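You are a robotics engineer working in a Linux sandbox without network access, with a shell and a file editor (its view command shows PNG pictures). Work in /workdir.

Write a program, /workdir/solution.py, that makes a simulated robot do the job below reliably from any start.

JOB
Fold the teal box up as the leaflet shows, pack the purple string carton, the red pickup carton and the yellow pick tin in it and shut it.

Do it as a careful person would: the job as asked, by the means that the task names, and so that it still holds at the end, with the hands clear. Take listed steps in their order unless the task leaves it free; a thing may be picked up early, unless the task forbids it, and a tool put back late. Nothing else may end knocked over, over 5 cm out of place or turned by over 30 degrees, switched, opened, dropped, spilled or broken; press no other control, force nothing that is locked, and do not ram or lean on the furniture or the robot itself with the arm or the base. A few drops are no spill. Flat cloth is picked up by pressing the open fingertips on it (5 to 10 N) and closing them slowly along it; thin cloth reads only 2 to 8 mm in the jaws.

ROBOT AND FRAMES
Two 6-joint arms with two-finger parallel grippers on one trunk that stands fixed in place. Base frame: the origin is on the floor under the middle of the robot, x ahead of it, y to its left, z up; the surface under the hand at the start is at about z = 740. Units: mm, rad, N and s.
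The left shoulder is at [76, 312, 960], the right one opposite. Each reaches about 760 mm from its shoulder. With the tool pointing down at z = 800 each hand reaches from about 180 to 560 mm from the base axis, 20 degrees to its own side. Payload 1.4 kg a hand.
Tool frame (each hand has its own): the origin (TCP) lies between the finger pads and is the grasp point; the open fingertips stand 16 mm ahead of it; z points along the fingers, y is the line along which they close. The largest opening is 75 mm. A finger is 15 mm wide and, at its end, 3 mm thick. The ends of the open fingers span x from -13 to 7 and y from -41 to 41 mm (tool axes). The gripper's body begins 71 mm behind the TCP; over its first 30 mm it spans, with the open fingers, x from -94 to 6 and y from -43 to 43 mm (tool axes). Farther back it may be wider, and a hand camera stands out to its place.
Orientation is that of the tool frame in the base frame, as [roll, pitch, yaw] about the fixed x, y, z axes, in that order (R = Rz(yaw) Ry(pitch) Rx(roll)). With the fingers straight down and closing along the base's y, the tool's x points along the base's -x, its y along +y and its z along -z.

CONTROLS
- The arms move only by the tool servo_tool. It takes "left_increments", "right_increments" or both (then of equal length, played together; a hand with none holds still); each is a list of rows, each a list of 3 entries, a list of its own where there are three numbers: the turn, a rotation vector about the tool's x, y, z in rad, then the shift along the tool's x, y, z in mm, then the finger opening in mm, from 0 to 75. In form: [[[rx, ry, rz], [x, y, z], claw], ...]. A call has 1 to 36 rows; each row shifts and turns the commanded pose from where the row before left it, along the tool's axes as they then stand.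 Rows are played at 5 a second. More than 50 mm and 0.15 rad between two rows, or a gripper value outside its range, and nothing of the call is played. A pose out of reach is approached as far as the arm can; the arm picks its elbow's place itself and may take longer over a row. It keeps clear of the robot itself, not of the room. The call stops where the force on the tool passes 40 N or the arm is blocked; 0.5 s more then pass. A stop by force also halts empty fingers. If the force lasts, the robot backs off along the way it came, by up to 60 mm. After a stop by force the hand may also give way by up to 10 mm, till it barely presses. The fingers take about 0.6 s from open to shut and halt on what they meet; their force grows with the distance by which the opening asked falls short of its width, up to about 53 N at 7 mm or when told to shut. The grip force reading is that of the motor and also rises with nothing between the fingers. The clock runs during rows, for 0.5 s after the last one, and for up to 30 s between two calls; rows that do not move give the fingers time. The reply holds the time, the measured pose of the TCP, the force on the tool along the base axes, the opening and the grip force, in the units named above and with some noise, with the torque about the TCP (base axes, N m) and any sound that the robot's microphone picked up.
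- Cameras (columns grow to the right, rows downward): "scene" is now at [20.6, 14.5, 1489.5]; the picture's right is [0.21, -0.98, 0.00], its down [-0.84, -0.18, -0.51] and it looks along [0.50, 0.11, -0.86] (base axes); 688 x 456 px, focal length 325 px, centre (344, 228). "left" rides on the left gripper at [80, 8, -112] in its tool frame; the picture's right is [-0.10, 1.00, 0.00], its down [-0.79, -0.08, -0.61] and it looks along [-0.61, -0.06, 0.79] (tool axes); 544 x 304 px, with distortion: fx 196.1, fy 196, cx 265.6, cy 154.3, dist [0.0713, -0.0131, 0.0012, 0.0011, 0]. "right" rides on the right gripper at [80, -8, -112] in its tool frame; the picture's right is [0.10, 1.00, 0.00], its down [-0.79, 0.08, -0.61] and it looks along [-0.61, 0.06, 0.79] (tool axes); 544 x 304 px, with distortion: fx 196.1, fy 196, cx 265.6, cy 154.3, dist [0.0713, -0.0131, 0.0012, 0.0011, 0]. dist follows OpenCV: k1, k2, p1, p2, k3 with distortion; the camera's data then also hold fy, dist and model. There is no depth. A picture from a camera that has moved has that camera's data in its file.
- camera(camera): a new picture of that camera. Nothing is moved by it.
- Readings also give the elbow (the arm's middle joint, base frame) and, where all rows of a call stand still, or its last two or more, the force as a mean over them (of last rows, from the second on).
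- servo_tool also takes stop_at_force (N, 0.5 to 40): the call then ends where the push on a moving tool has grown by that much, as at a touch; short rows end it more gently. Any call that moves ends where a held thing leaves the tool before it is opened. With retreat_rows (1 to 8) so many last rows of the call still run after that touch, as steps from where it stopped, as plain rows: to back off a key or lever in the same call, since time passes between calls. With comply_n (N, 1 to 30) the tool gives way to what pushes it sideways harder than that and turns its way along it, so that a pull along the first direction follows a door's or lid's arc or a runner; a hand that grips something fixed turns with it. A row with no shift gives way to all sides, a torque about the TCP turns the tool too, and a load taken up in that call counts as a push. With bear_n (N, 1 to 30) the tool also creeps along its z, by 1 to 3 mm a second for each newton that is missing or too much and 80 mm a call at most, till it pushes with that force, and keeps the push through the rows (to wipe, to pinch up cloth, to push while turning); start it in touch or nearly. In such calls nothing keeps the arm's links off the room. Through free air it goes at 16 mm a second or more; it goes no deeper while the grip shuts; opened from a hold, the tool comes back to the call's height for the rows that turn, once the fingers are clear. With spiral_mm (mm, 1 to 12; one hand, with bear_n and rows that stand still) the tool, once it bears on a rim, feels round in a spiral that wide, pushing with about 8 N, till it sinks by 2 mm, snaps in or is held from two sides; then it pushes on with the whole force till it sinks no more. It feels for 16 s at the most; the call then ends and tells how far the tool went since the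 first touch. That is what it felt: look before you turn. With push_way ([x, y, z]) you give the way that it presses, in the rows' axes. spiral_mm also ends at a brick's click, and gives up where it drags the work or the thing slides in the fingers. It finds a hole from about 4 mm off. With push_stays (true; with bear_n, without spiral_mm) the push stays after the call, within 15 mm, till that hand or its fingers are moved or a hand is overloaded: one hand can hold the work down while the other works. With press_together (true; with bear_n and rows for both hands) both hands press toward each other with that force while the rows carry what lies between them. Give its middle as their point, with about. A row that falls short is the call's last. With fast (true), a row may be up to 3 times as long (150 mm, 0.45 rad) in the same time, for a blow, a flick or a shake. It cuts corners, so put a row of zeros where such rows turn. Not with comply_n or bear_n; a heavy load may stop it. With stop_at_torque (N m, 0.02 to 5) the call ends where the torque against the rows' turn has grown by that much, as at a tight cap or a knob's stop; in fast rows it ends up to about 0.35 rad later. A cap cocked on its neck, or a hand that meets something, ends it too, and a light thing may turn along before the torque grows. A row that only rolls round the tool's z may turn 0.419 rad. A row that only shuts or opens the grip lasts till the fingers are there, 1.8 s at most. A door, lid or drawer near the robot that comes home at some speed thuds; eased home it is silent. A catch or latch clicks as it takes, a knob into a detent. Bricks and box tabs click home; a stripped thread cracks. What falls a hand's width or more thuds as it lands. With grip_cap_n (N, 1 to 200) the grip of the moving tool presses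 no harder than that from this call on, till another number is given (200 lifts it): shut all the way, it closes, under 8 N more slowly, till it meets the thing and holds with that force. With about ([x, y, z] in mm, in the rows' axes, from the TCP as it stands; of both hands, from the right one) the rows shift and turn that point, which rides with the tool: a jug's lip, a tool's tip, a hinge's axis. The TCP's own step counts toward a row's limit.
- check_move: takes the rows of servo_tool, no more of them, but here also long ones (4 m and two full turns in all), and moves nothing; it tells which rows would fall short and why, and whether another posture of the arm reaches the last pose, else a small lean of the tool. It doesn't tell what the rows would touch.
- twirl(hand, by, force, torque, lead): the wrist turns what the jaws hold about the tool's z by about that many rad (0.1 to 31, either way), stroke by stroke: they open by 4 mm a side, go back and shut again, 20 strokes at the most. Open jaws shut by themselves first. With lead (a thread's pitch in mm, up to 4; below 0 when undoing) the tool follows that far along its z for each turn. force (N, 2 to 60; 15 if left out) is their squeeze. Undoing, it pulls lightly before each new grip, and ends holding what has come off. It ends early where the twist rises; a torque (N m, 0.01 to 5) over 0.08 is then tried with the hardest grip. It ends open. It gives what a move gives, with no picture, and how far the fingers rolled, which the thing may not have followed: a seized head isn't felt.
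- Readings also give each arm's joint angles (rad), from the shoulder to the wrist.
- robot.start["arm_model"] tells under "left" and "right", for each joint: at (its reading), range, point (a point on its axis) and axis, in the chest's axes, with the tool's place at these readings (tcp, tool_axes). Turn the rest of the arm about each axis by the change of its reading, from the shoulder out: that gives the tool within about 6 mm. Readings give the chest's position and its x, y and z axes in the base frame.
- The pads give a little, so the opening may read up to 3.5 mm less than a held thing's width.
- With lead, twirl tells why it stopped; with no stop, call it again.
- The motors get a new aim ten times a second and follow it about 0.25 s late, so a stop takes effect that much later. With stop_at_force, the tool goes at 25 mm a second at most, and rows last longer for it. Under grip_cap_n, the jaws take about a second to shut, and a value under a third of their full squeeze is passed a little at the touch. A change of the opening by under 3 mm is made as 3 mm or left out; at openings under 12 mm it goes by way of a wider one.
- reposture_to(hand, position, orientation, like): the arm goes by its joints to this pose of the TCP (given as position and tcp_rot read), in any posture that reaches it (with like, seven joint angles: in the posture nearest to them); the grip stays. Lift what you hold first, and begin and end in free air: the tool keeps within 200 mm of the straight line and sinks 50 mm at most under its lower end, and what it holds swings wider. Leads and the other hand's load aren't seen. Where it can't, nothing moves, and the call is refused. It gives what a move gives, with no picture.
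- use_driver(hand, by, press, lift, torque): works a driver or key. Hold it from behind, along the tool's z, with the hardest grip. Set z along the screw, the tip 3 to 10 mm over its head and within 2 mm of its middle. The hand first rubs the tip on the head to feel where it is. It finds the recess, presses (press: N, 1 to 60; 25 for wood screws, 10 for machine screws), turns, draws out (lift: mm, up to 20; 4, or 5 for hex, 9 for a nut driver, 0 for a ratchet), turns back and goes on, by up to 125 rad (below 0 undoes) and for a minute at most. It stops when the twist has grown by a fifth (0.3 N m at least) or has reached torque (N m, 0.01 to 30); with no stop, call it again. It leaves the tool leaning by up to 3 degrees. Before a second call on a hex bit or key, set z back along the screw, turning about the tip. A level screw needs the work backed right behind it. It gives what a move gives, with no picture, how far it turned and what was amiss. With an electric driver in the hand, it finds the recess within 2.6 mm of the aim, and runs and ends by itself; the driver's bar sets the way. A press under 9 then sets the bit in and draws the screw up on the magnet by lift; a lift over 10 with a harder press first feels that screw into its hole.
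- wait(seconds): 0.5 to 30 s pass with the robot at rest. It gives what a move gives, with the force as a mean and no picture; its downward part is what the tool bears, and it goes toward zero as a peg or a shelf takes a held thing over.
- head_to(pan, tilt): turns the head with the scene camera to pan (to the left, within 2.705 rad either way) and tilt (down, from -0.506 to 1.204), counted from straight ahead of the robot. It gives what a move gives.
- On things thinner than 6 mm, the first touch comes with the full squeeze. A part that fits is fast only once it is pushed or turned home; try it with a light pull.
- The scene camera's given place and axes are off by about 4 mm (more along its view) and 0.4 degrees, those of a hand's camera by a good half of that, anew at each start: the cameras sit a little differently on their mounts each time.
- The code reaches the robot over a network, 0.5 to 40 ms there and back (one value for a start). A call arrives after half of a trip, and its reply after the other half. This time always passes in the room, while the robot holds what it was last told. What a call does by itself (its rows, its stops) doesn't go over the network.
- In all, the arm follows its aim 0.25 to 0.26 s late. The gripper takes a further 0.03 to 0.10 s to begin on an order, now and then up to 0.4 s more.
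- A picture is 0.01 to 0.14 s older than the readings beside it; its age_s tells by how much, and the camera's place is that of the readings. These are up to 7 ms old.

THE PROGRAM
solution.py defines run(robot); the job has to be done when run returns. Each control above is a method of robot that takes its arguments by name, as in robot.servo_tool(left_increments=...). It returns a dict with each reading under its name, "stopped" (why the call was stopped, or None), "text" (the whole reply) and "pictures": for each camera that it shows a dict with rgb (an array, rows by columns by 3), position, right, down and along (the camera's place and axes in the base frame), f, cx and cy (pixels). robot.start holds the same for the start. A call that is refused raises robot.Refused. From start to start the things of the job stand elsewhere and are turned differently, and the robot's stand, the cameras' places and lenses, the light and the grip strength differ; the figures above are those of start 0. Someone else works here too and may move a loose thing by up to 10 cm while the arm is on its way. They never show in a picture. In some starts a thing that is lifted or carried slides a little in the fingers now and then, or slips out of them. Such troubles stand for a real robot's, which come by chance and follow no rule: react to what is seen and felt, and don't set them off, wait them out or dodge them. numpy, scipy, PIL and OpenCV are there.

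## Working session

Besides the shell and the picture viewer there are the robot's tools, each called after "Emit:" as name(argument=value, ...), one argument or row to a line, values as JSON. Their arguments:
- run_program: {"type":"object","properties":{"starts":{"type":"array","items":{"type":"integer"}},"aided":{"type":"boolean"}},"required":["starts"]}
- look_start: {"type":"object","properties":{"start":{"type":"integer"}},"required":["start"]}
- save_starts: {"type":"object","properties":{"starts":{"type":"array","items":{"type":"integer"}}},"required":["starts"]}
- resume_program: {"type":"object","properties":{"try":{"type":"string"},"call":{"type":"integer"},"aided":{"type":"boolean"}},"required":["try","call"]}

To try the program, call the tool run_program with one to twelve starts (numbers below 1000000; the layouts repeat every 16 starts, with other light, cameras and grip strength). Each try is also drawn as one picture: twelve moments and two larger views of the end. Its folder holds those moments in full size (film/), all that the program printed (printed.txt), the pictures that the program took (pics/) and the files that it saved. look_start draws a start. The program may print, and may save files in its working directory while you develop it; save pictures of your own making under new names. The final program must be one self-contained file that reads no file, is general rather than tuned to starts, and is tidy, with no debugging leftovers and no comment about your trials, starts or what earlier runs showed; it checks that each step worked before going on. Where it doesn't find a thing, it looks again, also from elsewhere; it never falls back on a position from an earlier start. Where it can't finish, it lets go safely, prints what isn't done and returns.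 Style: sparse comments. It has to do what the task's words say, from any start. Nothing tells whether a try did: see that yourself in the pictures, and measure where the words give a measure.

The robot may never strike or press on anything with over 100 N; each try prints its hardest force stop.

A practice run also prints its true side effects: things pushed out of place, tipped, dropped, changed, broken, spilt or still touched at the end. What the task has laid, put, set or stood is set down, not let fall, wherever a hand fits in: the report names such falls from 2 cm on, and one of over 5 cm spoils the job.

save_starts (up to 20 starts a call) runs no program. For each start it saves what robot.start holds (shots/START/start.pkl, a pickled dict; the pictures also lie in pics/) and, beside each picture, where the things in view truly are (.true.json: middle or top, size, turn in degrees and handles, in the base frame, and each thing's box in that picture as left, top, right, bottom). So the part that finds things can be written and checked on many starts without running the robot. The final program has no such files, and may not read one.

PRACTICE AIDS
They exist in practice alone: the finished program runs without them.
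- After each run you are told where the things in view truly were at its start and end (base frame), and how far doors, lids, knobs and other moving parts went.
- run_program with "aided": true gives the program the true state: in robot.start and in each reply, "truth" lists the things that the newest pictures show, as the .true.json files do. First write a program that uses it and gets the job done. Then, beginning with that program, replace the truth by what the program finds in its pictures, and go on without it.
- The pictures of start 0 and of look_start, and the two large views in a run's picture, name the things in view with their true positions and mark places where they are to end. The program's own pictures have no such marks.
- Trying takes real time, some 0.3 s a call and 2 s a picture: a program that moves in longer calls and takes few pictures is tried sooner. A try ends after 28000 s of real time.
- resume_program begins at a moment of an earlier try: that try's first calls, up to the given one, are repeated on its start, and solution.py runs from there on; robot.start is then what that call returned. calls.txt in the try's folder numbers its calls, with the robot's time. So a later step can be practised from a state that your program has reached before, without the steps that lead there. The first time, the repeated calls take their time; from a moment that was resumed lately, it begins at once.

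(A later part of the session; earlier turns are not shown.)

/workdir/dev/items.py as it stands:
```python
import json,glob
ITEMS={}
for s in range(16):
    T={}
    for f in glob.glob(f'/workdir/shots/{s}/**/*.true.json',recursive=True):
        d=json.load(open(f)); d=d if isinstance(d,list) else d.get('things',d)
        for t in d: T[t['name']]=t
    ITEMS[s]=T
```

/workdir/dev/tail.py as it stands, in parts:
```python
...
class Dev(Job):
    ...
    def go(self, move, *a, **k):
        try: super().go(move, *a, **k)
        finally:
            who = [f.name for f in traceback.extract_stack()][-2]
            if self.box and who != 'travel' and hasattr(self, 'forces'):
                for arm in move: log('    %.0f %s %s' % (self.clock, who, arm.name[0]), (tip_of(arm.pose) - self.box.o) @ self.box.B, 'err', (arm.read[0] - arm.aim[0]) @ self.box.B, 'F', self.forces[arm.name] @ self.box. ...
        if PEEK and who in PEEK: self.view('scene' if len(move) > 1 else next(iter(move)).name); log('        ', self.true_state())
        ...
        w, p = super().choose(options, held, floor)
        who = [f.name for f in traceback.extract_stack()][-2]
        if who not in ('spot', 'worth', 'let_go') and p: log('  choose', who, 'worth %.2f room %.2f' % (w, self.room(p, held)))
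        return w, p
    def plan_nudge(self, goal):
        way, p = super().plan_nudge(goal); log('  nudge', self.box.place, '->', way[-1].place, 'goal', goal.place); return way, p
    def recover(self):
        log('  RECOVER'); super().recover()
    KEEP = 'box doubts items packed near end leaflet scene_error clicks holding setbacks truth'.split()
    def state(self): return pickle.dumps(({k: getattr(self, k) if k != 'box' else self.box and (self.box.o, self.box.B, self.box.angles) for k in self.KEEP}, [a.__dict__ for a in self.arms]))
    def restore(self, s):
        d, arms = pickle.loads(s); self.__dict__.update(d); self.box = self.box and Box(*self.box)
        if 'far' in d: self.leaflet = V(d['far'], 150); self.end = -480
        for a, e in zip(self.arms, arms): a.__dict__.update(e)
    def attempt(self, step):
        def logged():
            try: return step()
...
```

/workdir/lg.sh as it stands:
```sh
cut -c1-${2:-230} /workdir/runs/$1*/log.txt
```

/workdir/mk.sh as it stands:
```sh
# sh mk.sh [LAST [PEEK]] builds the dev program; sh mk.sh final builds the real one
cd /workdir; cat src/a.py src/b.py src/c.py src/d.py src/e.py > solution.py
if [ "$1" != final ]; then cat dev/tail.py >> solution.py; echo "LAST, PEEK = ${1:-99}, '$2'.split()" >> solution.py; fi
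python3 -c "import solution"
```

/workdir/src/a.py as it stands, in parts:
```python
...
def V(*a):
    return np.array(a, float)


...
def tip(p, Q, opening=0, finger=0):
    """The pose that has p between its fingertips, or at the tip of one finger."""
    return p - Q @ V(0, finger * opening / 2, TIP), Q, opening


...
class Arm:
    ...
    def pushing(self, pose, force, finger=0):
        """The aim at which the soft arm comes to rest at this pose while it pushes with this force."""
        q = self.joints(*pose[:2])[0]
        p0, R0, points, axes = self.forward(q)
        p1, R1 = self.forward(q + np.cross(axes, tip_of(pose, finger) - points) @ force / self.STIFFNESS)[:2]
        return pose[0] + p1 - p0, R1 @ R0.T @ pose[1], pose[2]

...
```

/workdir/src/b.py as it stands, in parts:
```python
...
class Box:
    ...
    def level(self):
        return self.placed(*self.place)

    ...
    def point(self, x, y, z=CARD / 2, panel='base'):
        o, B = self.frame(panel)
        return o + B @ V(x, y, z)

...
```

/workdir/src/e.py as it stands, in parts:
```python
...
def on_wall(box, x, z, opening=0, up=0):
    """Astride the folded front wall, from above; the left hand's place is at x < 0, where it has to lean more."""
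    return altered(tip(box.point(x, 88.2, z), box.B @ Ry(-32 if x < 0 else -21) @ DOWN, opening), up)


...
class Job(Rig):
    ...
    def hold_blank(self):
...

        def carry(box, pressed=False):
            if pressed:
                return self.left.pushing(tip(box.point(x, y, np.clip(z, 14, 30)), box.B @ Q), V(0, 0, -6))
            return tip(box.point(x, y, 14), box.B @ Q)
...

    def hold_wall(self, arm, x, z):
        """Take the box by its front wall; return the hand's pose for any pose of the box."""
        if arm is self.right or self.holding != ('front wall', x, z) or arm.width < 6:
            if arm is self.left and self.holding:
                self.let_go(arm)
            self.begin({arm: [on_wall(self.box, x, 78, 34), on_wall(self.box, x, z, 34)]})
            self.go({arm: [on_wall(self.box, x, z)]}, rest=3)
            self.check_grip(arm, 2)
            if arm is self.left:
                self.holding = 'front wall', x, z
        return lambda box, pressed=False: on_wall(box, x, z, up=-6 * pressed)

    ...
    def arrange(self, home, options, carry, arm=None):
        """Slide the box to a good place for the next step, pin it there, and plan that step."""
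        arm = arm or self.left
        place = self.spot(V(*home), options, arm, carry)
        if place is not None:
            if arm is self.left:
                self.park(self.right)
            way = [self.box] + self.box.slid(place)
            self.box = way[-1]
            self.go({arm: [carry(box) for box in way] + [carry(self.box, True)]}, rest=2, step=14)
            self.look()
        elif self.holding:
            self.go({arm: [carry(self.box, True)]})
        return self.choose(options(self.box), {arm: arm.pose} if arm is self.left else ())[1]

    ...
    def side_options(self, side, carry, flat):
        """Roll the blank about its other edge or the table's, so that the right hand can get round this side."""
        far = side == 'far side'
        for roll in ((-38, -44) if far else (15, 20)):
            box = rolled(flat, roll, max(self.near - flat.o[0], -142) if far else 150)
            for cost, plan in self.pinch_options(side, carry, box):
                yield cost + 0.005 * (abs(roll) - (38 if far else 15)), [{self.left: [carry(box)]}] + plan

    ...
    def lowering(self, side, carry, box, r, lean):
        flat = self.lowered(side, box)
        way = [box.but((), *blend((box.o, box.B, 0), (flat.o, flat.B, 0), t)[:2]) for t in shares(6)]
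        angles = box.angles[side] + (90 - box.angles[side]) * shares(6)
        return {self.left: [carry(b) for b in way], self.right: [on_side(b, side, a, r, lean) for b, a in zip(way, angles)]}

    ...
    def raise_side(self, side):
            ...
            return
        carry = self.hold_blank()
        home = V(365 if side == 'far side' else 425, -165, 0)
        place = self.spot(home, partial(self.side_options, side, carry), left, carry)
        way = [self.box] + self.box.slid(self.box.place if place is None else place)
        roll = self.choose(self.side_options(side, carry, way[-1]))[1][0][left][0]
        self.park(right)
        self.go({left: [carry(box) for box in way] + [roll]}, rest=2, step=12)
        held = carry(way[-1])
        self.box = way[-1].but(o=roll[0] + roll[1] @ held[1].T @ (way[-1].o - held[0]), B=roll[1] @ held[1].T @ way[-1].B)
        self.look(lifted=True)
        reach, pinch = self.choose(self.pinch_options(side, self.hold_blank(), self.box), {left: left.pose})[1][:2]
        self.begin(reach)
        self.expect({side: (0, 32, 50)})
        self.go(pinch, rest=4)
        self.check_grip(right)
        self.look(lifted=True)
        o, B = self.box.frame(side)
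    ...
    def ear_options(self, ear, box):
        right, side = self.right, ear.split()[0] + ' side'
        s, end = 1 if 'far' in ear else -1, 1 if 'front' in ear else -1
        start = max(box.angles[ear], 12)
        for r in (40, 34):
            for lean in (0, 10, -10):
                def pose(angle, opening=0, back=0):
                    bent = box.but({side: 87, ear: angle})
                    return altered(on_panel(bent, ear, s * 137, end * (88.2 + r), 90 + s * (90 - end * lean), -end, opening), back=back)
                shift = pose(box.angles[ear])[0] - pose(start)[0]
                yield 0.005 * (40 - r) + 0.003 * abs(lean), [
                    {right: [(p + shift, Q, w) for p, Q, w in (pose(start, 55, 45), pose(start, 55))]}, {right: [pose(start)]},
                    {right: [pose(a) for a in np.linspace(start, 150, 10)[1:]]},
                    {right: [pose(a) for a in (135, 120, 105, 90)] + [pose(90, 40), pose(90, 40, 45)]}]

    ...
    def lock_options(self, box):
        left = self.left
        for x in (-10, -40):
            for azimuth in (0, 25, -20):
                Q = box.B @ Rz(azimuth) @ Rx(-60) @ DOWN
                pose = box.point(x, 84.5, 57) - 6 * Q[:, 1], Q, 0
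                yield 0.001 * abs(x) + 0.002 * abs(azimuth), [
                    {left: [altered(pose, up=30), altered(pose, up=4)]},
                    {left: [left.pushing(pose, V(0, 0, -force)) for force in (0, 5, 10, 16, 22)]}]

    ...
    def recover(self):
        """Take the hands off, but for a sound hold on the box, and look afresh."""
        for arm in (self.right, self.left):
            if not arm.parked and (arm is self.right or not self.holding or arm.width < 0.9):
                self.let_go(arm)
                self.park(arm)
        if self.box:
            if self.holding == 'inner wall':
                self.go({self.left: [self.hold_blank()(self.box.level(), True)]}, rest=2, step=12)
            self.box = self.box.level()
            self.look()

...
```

```bash
cd /workdir && python3 - <<'EOF'
import sys; sys.path.insert(0,'dev'); from sub import *
cut('e','''
        def carry(box, pressed=False):''','    def hold_wall(','''        return lambda box, press=0: self.left.pushing(tip(box.point(x, y, np.clip(z, 16, 30)), box.B @ Q), V(0, 0, -press))

''')
sub('e','return lambda box, pressed=False: on_wall(box, x, z, up=-6 * pressed)','return lambda box, press=0: on_wall(box, x, z, up=-press)',
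'[carry(self.box, True)]}, rest=2, step=14)','[carry(self.box), carry(self.box, 6)]}, rest=2, step=14)',
'self.go({arm: [carry(self.box, True)]})','self.go({arm: [carry(self.box, 6)]})','(self.box.level(), True)','(self.box.level(), 6)',
'[{self.left: [carry(box)]}] + plan','[{self.left: [carry(box, 1)]}] + plan',
'return {self.left: [carry(b) for b in way], self.right','return {self.left: [carry(b, 2) for b in way], self.right',
'''        held = carry(way[-1])
''','''        held = carry(way[-1], 1)
''',
'''        for r in (40, 34):
            for lean in (0, 10, -10):''','''        # At the far ears the sloping edge of the finger faces the side wall, so it has to keep off the crease.
        for r in (41, 37, 33):
            for lean in ((-14, -7, 0) if s > 0 else (0, 10, -10)):''',
'ear, s * 137, end','ear, 142 if s > 0 else -138, end',
'yield 0.005 * (40 - r) + 0.003 * abs(lean), [','yield 0.006 * (41 - r) + 0.002 * abs(lean + 14 * (s > 0)), [',
'for force in (0, 5, 10, 16, 22)]}]','for force in (0, 4, 8, 12, 16 + 4 * self.setbacks_here)]}]')
sub('dev/tail.py','holding setbacks truth','holding setbacks truth calls')
EOF
sh mk.sh 99; (timeout 1500 python3 dev/mock.py 1 4 > /tmp/mock.txt 2>&1 &)
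```

```text
(no output)
```

Emit:
resume_program(
  try="074_start0",
  call=275,
  aided=true,
)

```text
start 0: the program ran to its end; ended at 880 s after 103 calls; force stops 0; side effects: none; picture: runs/075_start0/film.png
truly, at the start (base frame, mm): teal box middle [500.0, -110.0, 741.0], turned 166.0 degrees; purple string carton middle [521.0, 194.0, 750.0], turned 102.0 degrees; teal box inside top [500.0, -112.0, 743.0], turned 166.0 degrees; red pickup carton middle [395.0, 247.0, 753.0], turned 86.0 degrees; yellow pick tin middle [615.0, 166.0, 749.0], turned 29.0 degrees; teal box right side middle [376.0, -79.0, 741.0], turned to 0.0 degrees (shut 90.0, open 0.0); teal box right back ear middle [348.0, -193.0, 741.0], turned to 0.0 degrees (shut 90.0, open 0.0); teal box right front ear middle [405.0, 35.0, 741.0], turned to -0.0 degrees (shut 90.0, open 0.0); teal box back wall middle [472.0, -225.0, 741.0], turned to -0.0 degrees (shut 90.0, open 0.0); teal box right lid wing middle [329.0, -310.0, 741.0], turned to 0.0 degrees (shut 90.0, open 0.0); teal box front wall middle [529.0, 4.0, 741.0], turned to -0.0 degrees (shut 90.0, open 0.0); teal box wall top middle [536.0, 33.0, 741.0], turned to -0.0 degrees (shut 90.0, open 0.0); teal box inner wall middle [543.0, 62.0, 741.0], turned to -0.0 degrees (shut 90.0, open 0.0); teal box lid middle [444.0, -335.0, 741.0], turned to 0.0 degrees (shut 90.0, open 0.0); teal box left side middle [625.0, -141.0, 741.0], turned to 0.0 degrees (shut 90.0, open 0.0); teal box left back ear middle [596.0, -255.0, 741.0], turned to 0.0 degrees (shut 90.0, open 0.0)
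truly, at the end (base frame, mm): yellow pick tin middle [384.0, -107.0, 752.0], turned -4.0 degrees; caddy middle [500.0, 440.0, 756.0], turned -90.0 degrees; teal box back wall middle [417.0, -228.0, 768.0], turned to 88.0 degrees (shut 90.0, open 0.0)
truly, parts that move: teal box right side turns from 90 (shut) to 0 (open) degrees: 0 at the start, -3.8 to 148.5 on the way, 90.2 at the end; teal box right back ear turns from 90 (shut) to 0 (open) degrees: 0 at the start, -29.9 to 149.2 on the way, 89.5 at the end; teal box right front ear turns from 90 (shut) to 0 (open) degrees: -0 at the start, -29.5 to 149.4 on the way, 89.6 at the end; teal box back wall turns from 90 (shut) to 0 (open) degrees: -0 at the start, -1.6 to 90.5 on the way, 88 at the end; teal box right lid wing turns from 90 (shut) to 0 (open) degrees: 0 at the start, 0 to 152.6 on the way, 90.4 at the end; teal box front wall turns from 90 (shut) to 0 (open) degrees: -0 at the start, -0.4 to 90.7 on the way, 89.5 at the end; teal box wall top turns from 90 (shut) to 0 (open) degrees: -0 at the start, -0 to 98.5 on the way, 89.6 at the end; teal box inner wall turns from 90 (shut) to 0 (open) degrees: -0 at the start, -0 to 108.9 on the way, 89.6 at the end
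```

```bash
cd /workdir; sh lg.sh 075 200 | grep -v "begin" | sed 's/fs=90 ns=90 ffe=90 nfe=90//' | head -120; grep -E "^===|FAIL|@| ear" /tmp/mock.txt | cut -c1-190
```

```text
resume 0.26457513110643327
STEP 18 fold the far wing in | call 0 clock 635.0 real 0
  spot [ 430. -135.  -55.] -> [ 450. -135.  -55.] 0.1s
    638 arrange l [-24.3  85.1  15.7] err [ 0.6 -3.2  4.8] F [-3.  -1.5  2. ] w 8.7
  look #0 638s trust 0.77 [ 447.3 -139.8  -55.2] roll -0  | T[[ 448. -140.  741.] -55 tilt 0]  fbe=86 nbe=87 fw=90 wt=91 iw=89 bw=40 lid=13
  choose arrange worth 0.20 room 0.20
    644 bend r [ 130.  -211.8  145.4] err [ 0.4  0.1 -1.7] F [-0.9 -0.6  0.5] w 2.1
    650 bend r [  64.6 -150.5  173.5] err [-2.   2.3  2. ] F [ 0.4 -0.1  3.7] w 2.1
    663 bend r [  95.5 -190.7  205.6] err [-1.4  0.1 -6.4] F [ 0.1  0.5 -1. ] w 39.9
  look #1 663s trust 0.71 [ 448.  -139.8  -55.1] roll -0 fwg=90 bw=37 lid=12 | T[[ 449. -140.  741.] -55 tilt 0]  fbe=85 nbe=87 fw=90 wt=91 iw=89 bw=36 lid=14 fwg=91
STEP 19 fold the near wing in | call 10 clock 662.9 real 71
  spot [ 430. -135.  -55.] -> [ 490. -135.  -55.] 1.1s
    672 arrange l [-24.  85.  16.] err [ 0.9 -3.2  5. ] F [0.  0.2 1.9] w 8.7
  look #3 672s trust 0.76 [ 486.8 -140.2  -55.1] roll -0  | T[[ 488. -140.  741.] -55 tilt 0]  fbe=85 nbe=87 fw=90 wt=91 iw=89 bw=36 lid=14 fwg=91
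  choose arrange worth 0.20 room 0.20
    682 bend r [-129.3 -219.2  134.8] err [-0.   0.8 -5.7] F [-0.4 -0.4 -0.2] w 2.1
    688 bend r [ -67.2 -172.9  163.9] err [-0.7  1.5 -1.3] F [-0.1 -0.   1.9] w 2.1
    701 bend r [ -98.3 -210.1  195.9] err [-1.6 -0.8 -7.6] F [-0.3  0.7 -1.4] w 39.9
  look #4 701s trust 0.75 [ 488.  -138.7  -55.4] roll -0 nwg=108 bw=35 lid=14 | T[[ 488. -140.  741.] -55 tilt 0]  fbe=85 nbe=87 fw=90 wt=91 iw=89 bw=35 lid=14 flap=-4 fwg=91 
STEP 20 fold the flap in | call 21 clock 701.1 real 167
  spot [ 420. -140.  -10.] -> [ 420. -140.  -10.] 0.1s
    710 arrange l [-22.1  87.9  16.2] err [ 2.7 -0.1  5.3] F [1.1 3.1 3.2] w 8.7
  look #6 710s trust 0.76 [ 426.2 -139.5  -10.3] roll -0  | T[[ 426. -140.  742.] -10 tilt 0]  fbe=85 nbe=87 fw=90 wt=91 iw=89 bw=35 lid=14 flap=-4 fwg=91 nwg=91
  choose arrange worth 0.20 room 0.20
    716 bend r [  10.7 -264.7  183.3] err [ 0.5 -0.6 -0.6] F [-0.1 -1.2  1.2] w 2.1
    721 bend r [  13.5 -288.3   80.8] err [ 3.4  1.2 -0.6] F [-0.6 -0.2  2.1] w 2.1
    731 bend r [ -12.9 -232.9  205.3] err [-0.5  1.  -4.5] F [ 0.  -1.2 -1.1] w 49.8
  look #7 731s trust 0.71 [ 425.9 -139.   -10.1] roll -0 flap=68 bw=10 lid=17 | T[[ 426. -142.  741.] -10 tilt 0]  fbe=84 nbe=87 fw=90 wt=91 iw=89 bw=12 lid=14 flap=68 fwg=91 
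STEP 21 set the box ready | call 32 clock 731.2 real 239
  spot [ 405. -120.  -20.] -> [ 405. -120.  -20.] 0.0s
    738 arrange l [-22.4  84.3  16. ] err [ 2.3 -3.9  5.2] F [ 1.3 -1.8  3.4] w 8.7
  look #9 738s trust 0.76 [ 407.8 -126.   -19.6] roll -0  | T[[ 408. -126.  742.] -20 tilt 0]  fbe=84 nbe=87 fw=90 wt=91 iw=89 bw=11 lid=13 flap=68 fwg=91 nwg=91
  choose arrange worth 0.18 room 0.18
    739 let_go l [-28.1  87.6  15.6] err [-1.5 -1.7 -1.4] F [-0.2 -0.5  0.3] w 30.6
    740 let_go l [-55.8  88.4  59.6] err [ 0.6 -0.9 -3.6] F [ 7.  -5.4 -2.4] w 30.6
STEP 22 pack the purple string carton | call 37 clock 740.1 real 256
  look #10 745s trust 0.80 [ 407.8 -125.5  -19.8] roll -0  | T[[ 408. -126.  741.] -20 tilt 0]  fbe=84 nbe=87 fw=90 wt=90 iw=89 bw=11 lid=13 flap=68 fwg=91 nwg=91
  choose pack worth 0.18 room 0.19
  choose pack worth 0.18 room 0.19
    759 pack l [ -2.8 334.2   5. ] err [-2.2 -0.7 -2. ] F [-0.3 -0.  -0.7] w 53.7
    763 pack l [ -4.6 -50.1  73.1] err [-4.5  0.7 -5.2] F [-4.7  3.1 -0.7] w 53.7
    765 pack l [ -4.7 -50.8   8. ] err [-4.5  0.1 -2.3] F [-2.   1.3  0.2] w 53.7
    767 pack l [ -4.1 -51.9   8.1] err [-4.  -1.  -2.1] F [1.3 0.3 0.1] w 63.9
    768 pack l [ -4.6 -51.5  70.2] err [-4.4 -0.8 -8.1] F [-10.9  11.9  -1.5] w 63.9
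  look #13 774s trust 0.79 [ 408.  -125.5  -19.8] roll -0  | T[[ 408. -126.  741.] -20 tilt 0]  fbe=84 nbe=87 fw=90 wt=90 iw=89 bw=11 lid=13 flap=68 fwg=91 nwg=91
STEP 23 pack the red pickup carton | call 52 clock 773.6 real 302
  look #15 774s trust 0.79 [ 407.8 -125.4  -19.8] roll -0  | T[[ 408. -126.  741.] -20 tilt 0]  fbe=84 nbe=87 fw=90 wt=90 iw=89 bw=11 lid=13 flap=68 fwg=91 nwg=91
  choose pack worth 0.19 room 0.20
  choose pack worth 0.19 room 0.20
    788 pack l [-141.8  344.4    4.9] err [-1.2 -1.8 -2. ] F [ 1.5 -0.4 -0.1] w 45.9
    793 pack l [36.6 27.  71.9] err [-4.1  0.7 -6.5] F [ 2.2 -0.6 -0.2] w 45.9
    794 pack l [36.1 27.4  7.6] err [-4.7  1.2 -2.8] F [-0.4  0.1  0.3] w 45.9
    796 pack l [36.6 27.3  7.1] err [-4.2  1.2 -3.2] F [-0.   0.1  0.8] w 55.8
    797 pack l [37.9 26.2 69.7] err [-2.9  0.  -8.6] F [ 0.   0.5 -3.2] w 55.8
  look #18 802s trust 0.79 [ 407.8 -125.3  -19.8] roll -0  | T[[ 408. -126.  741.] -20 tilt 0]  fbe=84 nbe=87 fw=90 wt=90 iw=89 bw=11 lid=13 flap=68 fwg=91 nwg=91
STEP 24 pack the yellow pick tin | call 66 clock 802.3 real 346
  look #20 802s trust 0.80 [ 407.8 -125.3  -19.8] roll -0  | T[[ 408. -126.  741.] -20 tilt 0]  fbe=84 nbe=87 fw=90 wt=90 iw=89 bw=11 lid=13 flap=68 fwg=91 nwg=91
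  choose pack worth 0.19 room 0.20
  choose pack worth 0.19 room 0.20
    814 pack l [ 96.5 341.6   5.3] err [-0.3 -3.2 -1.7] F [16.2 -0.3  0.5] w 45.6
    818 pack l [-46.3  24.3  76.7] err [-2.3  0.2 -1.6] F [-1.8  2.3  0.6] w 45.6
    820 pack l [-45.3  22.9  10.3] err [-1.3 -1.1  0.1] F [ 0.1 -0.4  0.4] w 45.6
    822 pack l [-45.6  22.9   9.8] err [-1.6 -1.1 -0.4] F [ 1.7 -1.2  0.9] w 55.5
    823 pack l [-46.6  25.3  72.6] err [-2.5  1.2 -5.7] F [-7.   6.2 -0.5] w 55.5
  look #23 828s trust 0.79 [ 407.9 -125.4  -19.8] roll -0  | T[[ 408. -126.  741.] -20 tilt 0]  fbe=84 nbe=87 fw=90 wt=90 iw=89 bw=11 lid=13 flap=68 fwg=91 nwg=91
STEP 25 shut the lid | call 80 clock 828.3 real 384
    837 hold_wall l [-26.4  87.5  29.3] err [-1.5 -0.6 -0.7] F [ 0.  -0.4  0.1] w 8.7
  spot [ 425. -130.   -3.] -> [ 425. -130.   -3.] 0.1s
    839 arrange l [-25.7  85.7  28.9] err [-0.6 -2.3  5. ] F [-1.6  2.1  3. ] w 8.7
  look #25 839s trust 0.75 [ 423.9 -133.1   -4.2] roll -0  | T[[ 424. -134.  741.] -4 tilt 0]  fbe=84 nbe=87 fw=90 wt=91 iw=90 bw=11 lid=13 flap=68 fwg=91 nwg=91
  choose arrange worth 0.20 room 0.20
    848 shut r [-19.  -56.5 184.8] err [ 0.8 -1.3 -3.6] F [ 2.2 -1.9  0.2] w 0.0
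    850 shut l [-26.5  87.6  31.2] err [-1.5 -0.6  1.2] F [-1.3  2.5  1.5] w 29.7
    851 shut l [-27.5 160.   78.6] err [-2.5 -0.2 -6.4] F [ 1.4 -2.3 -0.2] w 0.0
    853 shut r [-16.5  15.  117.7] err [3.  3.6 3.7] F [-2.9 -0.8  2.1] w 0.0
    860 shut r [ 12.4 -94.6  39.5] err [ 2.2 -0.5  1.3] F [-0.5 -0.4  1.4] w 0.0
    864 shut l [ 6.9 75.2 63. ] err [2.6 1.2 2.2] F [0.9 1.8 1.7] w 0.0
    864 shut r [ 12.5 -94.   39.2] err [ 4.1 -5.2 -1.4] F [-0.5 -2.   0.1] w 0.0
    867 shut r [-17.5  26.7  79.5] err [ 2.1 -0.6  5. ] F [-0.9 -1.5  4.2] w 0.0
    869 shut l [ -4.4 115.3  87.6] err [-1.7 -1.5 -5.9] F [ 1.4 -0.8  0.1] w 0.0
    870 press_lid r [-16.9  30.   58.9] err [2.7 1.3 1.1] F [-0.1 -1.1  2.4] w 0.0
    872 press_lid r [-17.4  29.3  55. ] err [5.6 4.1 4. ] F [ 0.2 -0.8  1.6] w 0.0
    873 press_lid r [-20.   29.5 101.9] err [-0.1  0.9 -5.7] F [-0.   0.1 -2.2] w 0.0
  look #26 880s trust 0.83 [ 424.6 -135.1   -4.4] roll -0 bw=89 lid=90 | T[[ 424. -136.  741.] -4 tilt 0]  fbe=90 nbe=90 fw=90 wt=90 iw=90 bw=88 lid=94 flap=86 fwg=90 nwg=90
END 26 | call 103 clock 880.1 T[[ 424. -136.  741.] -4 tilt 0]  fbe=90 nbe=90 fw=90 wt=90 iw=90 bw=88 lid=94 flap=86 fwg=90 nwg=90
=== start 1 edge 300 [ 424. -125. -177.]
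11 fold the far front ear | 210s cpu 0 | [ 392. -230.   -0.] spot None 0.1s; arrange w0.17 r0.20
12 fold the far back ear  | 234s cpu 0 | [ 392. -230.   -0.] spot None 0.0s; arrange w0.20 r0.20
13 fold the near back ear | 256s cpu 0 | [ 392. -230.   -0.] spot None 0.0s; arrange w0.16 r0.16
=== start 4 edge 300 [ 490. -215.  159.]
11 fold the far front ear | 221s cpu 0 | [ 390. -275.  -20.] spot None 0.3s; arrange w0.03 r0.05 item:l@0.0
12 fold the far back ear  | 245s cpu 0 | [ 390. -275.  -20.] spot None 0.1s; arrange w-0.03 r-0.03 item:l@0.0
13 fold the near back ear | 272s cpu 1 | [ 432. -260.  -10.] spot [ 432. -260.  -10.] 0.6s; arrange w-0.03 r-0.03 item:l@0.0
14 fold the front wall | 308s cpu 4 | [ 392. -230.  -20.] spot [ 392. -230.  -20.] 3.4s; arrange w-0.03 r-0.03 item:l@4.0; FAIL Setback('a pose is out of reach of the left arm')[('fold_front
```

```bash
cd /workdir; wc -l src/*.py dev/*.py; cat mk.sh lg.sh
```

```text
   233 src/a.py
   300 src/b.py
   105 src/c.py
   196 src/d.py
   819 src/e.py
   195 dev/a_kin.py
    54 dev/cal0.py
    32 dev/cal1.py
    18 dev/e1.py
    31 dev/e10.py
    18 dev/e11.py
    24 dev/e12.py
    35 dev/e13.py
    32 dev/e14.py
    22 dev/e15.py
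    19 dev/e16.py
    36 dev/e17.py
    29 dev/e18.py
    35 dev/e19.py
    21 dev/e2.py
    17 dev/e20.py
    21 dev/e21.py
    15 dev/e22.py
    26 dev/e23.py
    13 dev/e24.py
    27 dev/e25.py
    17 dev/e26.py
    10 dev/e27.py
     8 dev/e28.py
    18 dev/e29.py
    11 dev/e3.py
     8 dev/e30.py
    19 dev/e4.py
    15 dev/e5.py
    20 dev/e6.py
    22 dev/e7.py
    32 dev/e8.py
    18 dev/e9.py
    13 dev/geo.py
     8 dev/items.py
    17 dev/kp.py
    84 dev/lib0.py
    71 dev/mock.py
     3 dev/off.py
    11 dev/sheet.py
     7 dev/sub.py
    95 dev/tail.py
    16 dev/vis0.py
    33 dev/vt.py
   409 dev/x_base.py
  3338 total
# sh mk.sh [LAST [PEEK]] builds the dev program; sh mk.sh final builds the real one
cd /workdir; cat src/a.py src/b.py src/c.py src/d.py src/e.py > solution.py
if [ "$1" != final ]; then cat dev/tail.py >> solution.py; echo "LAST, PEEK = ${1:-99}, '$2'.split()" >> solution.py; fi
python3 -c "import solution"
cut -c1-${2:-230} /workdir/runs/$1*/log.txt 
```

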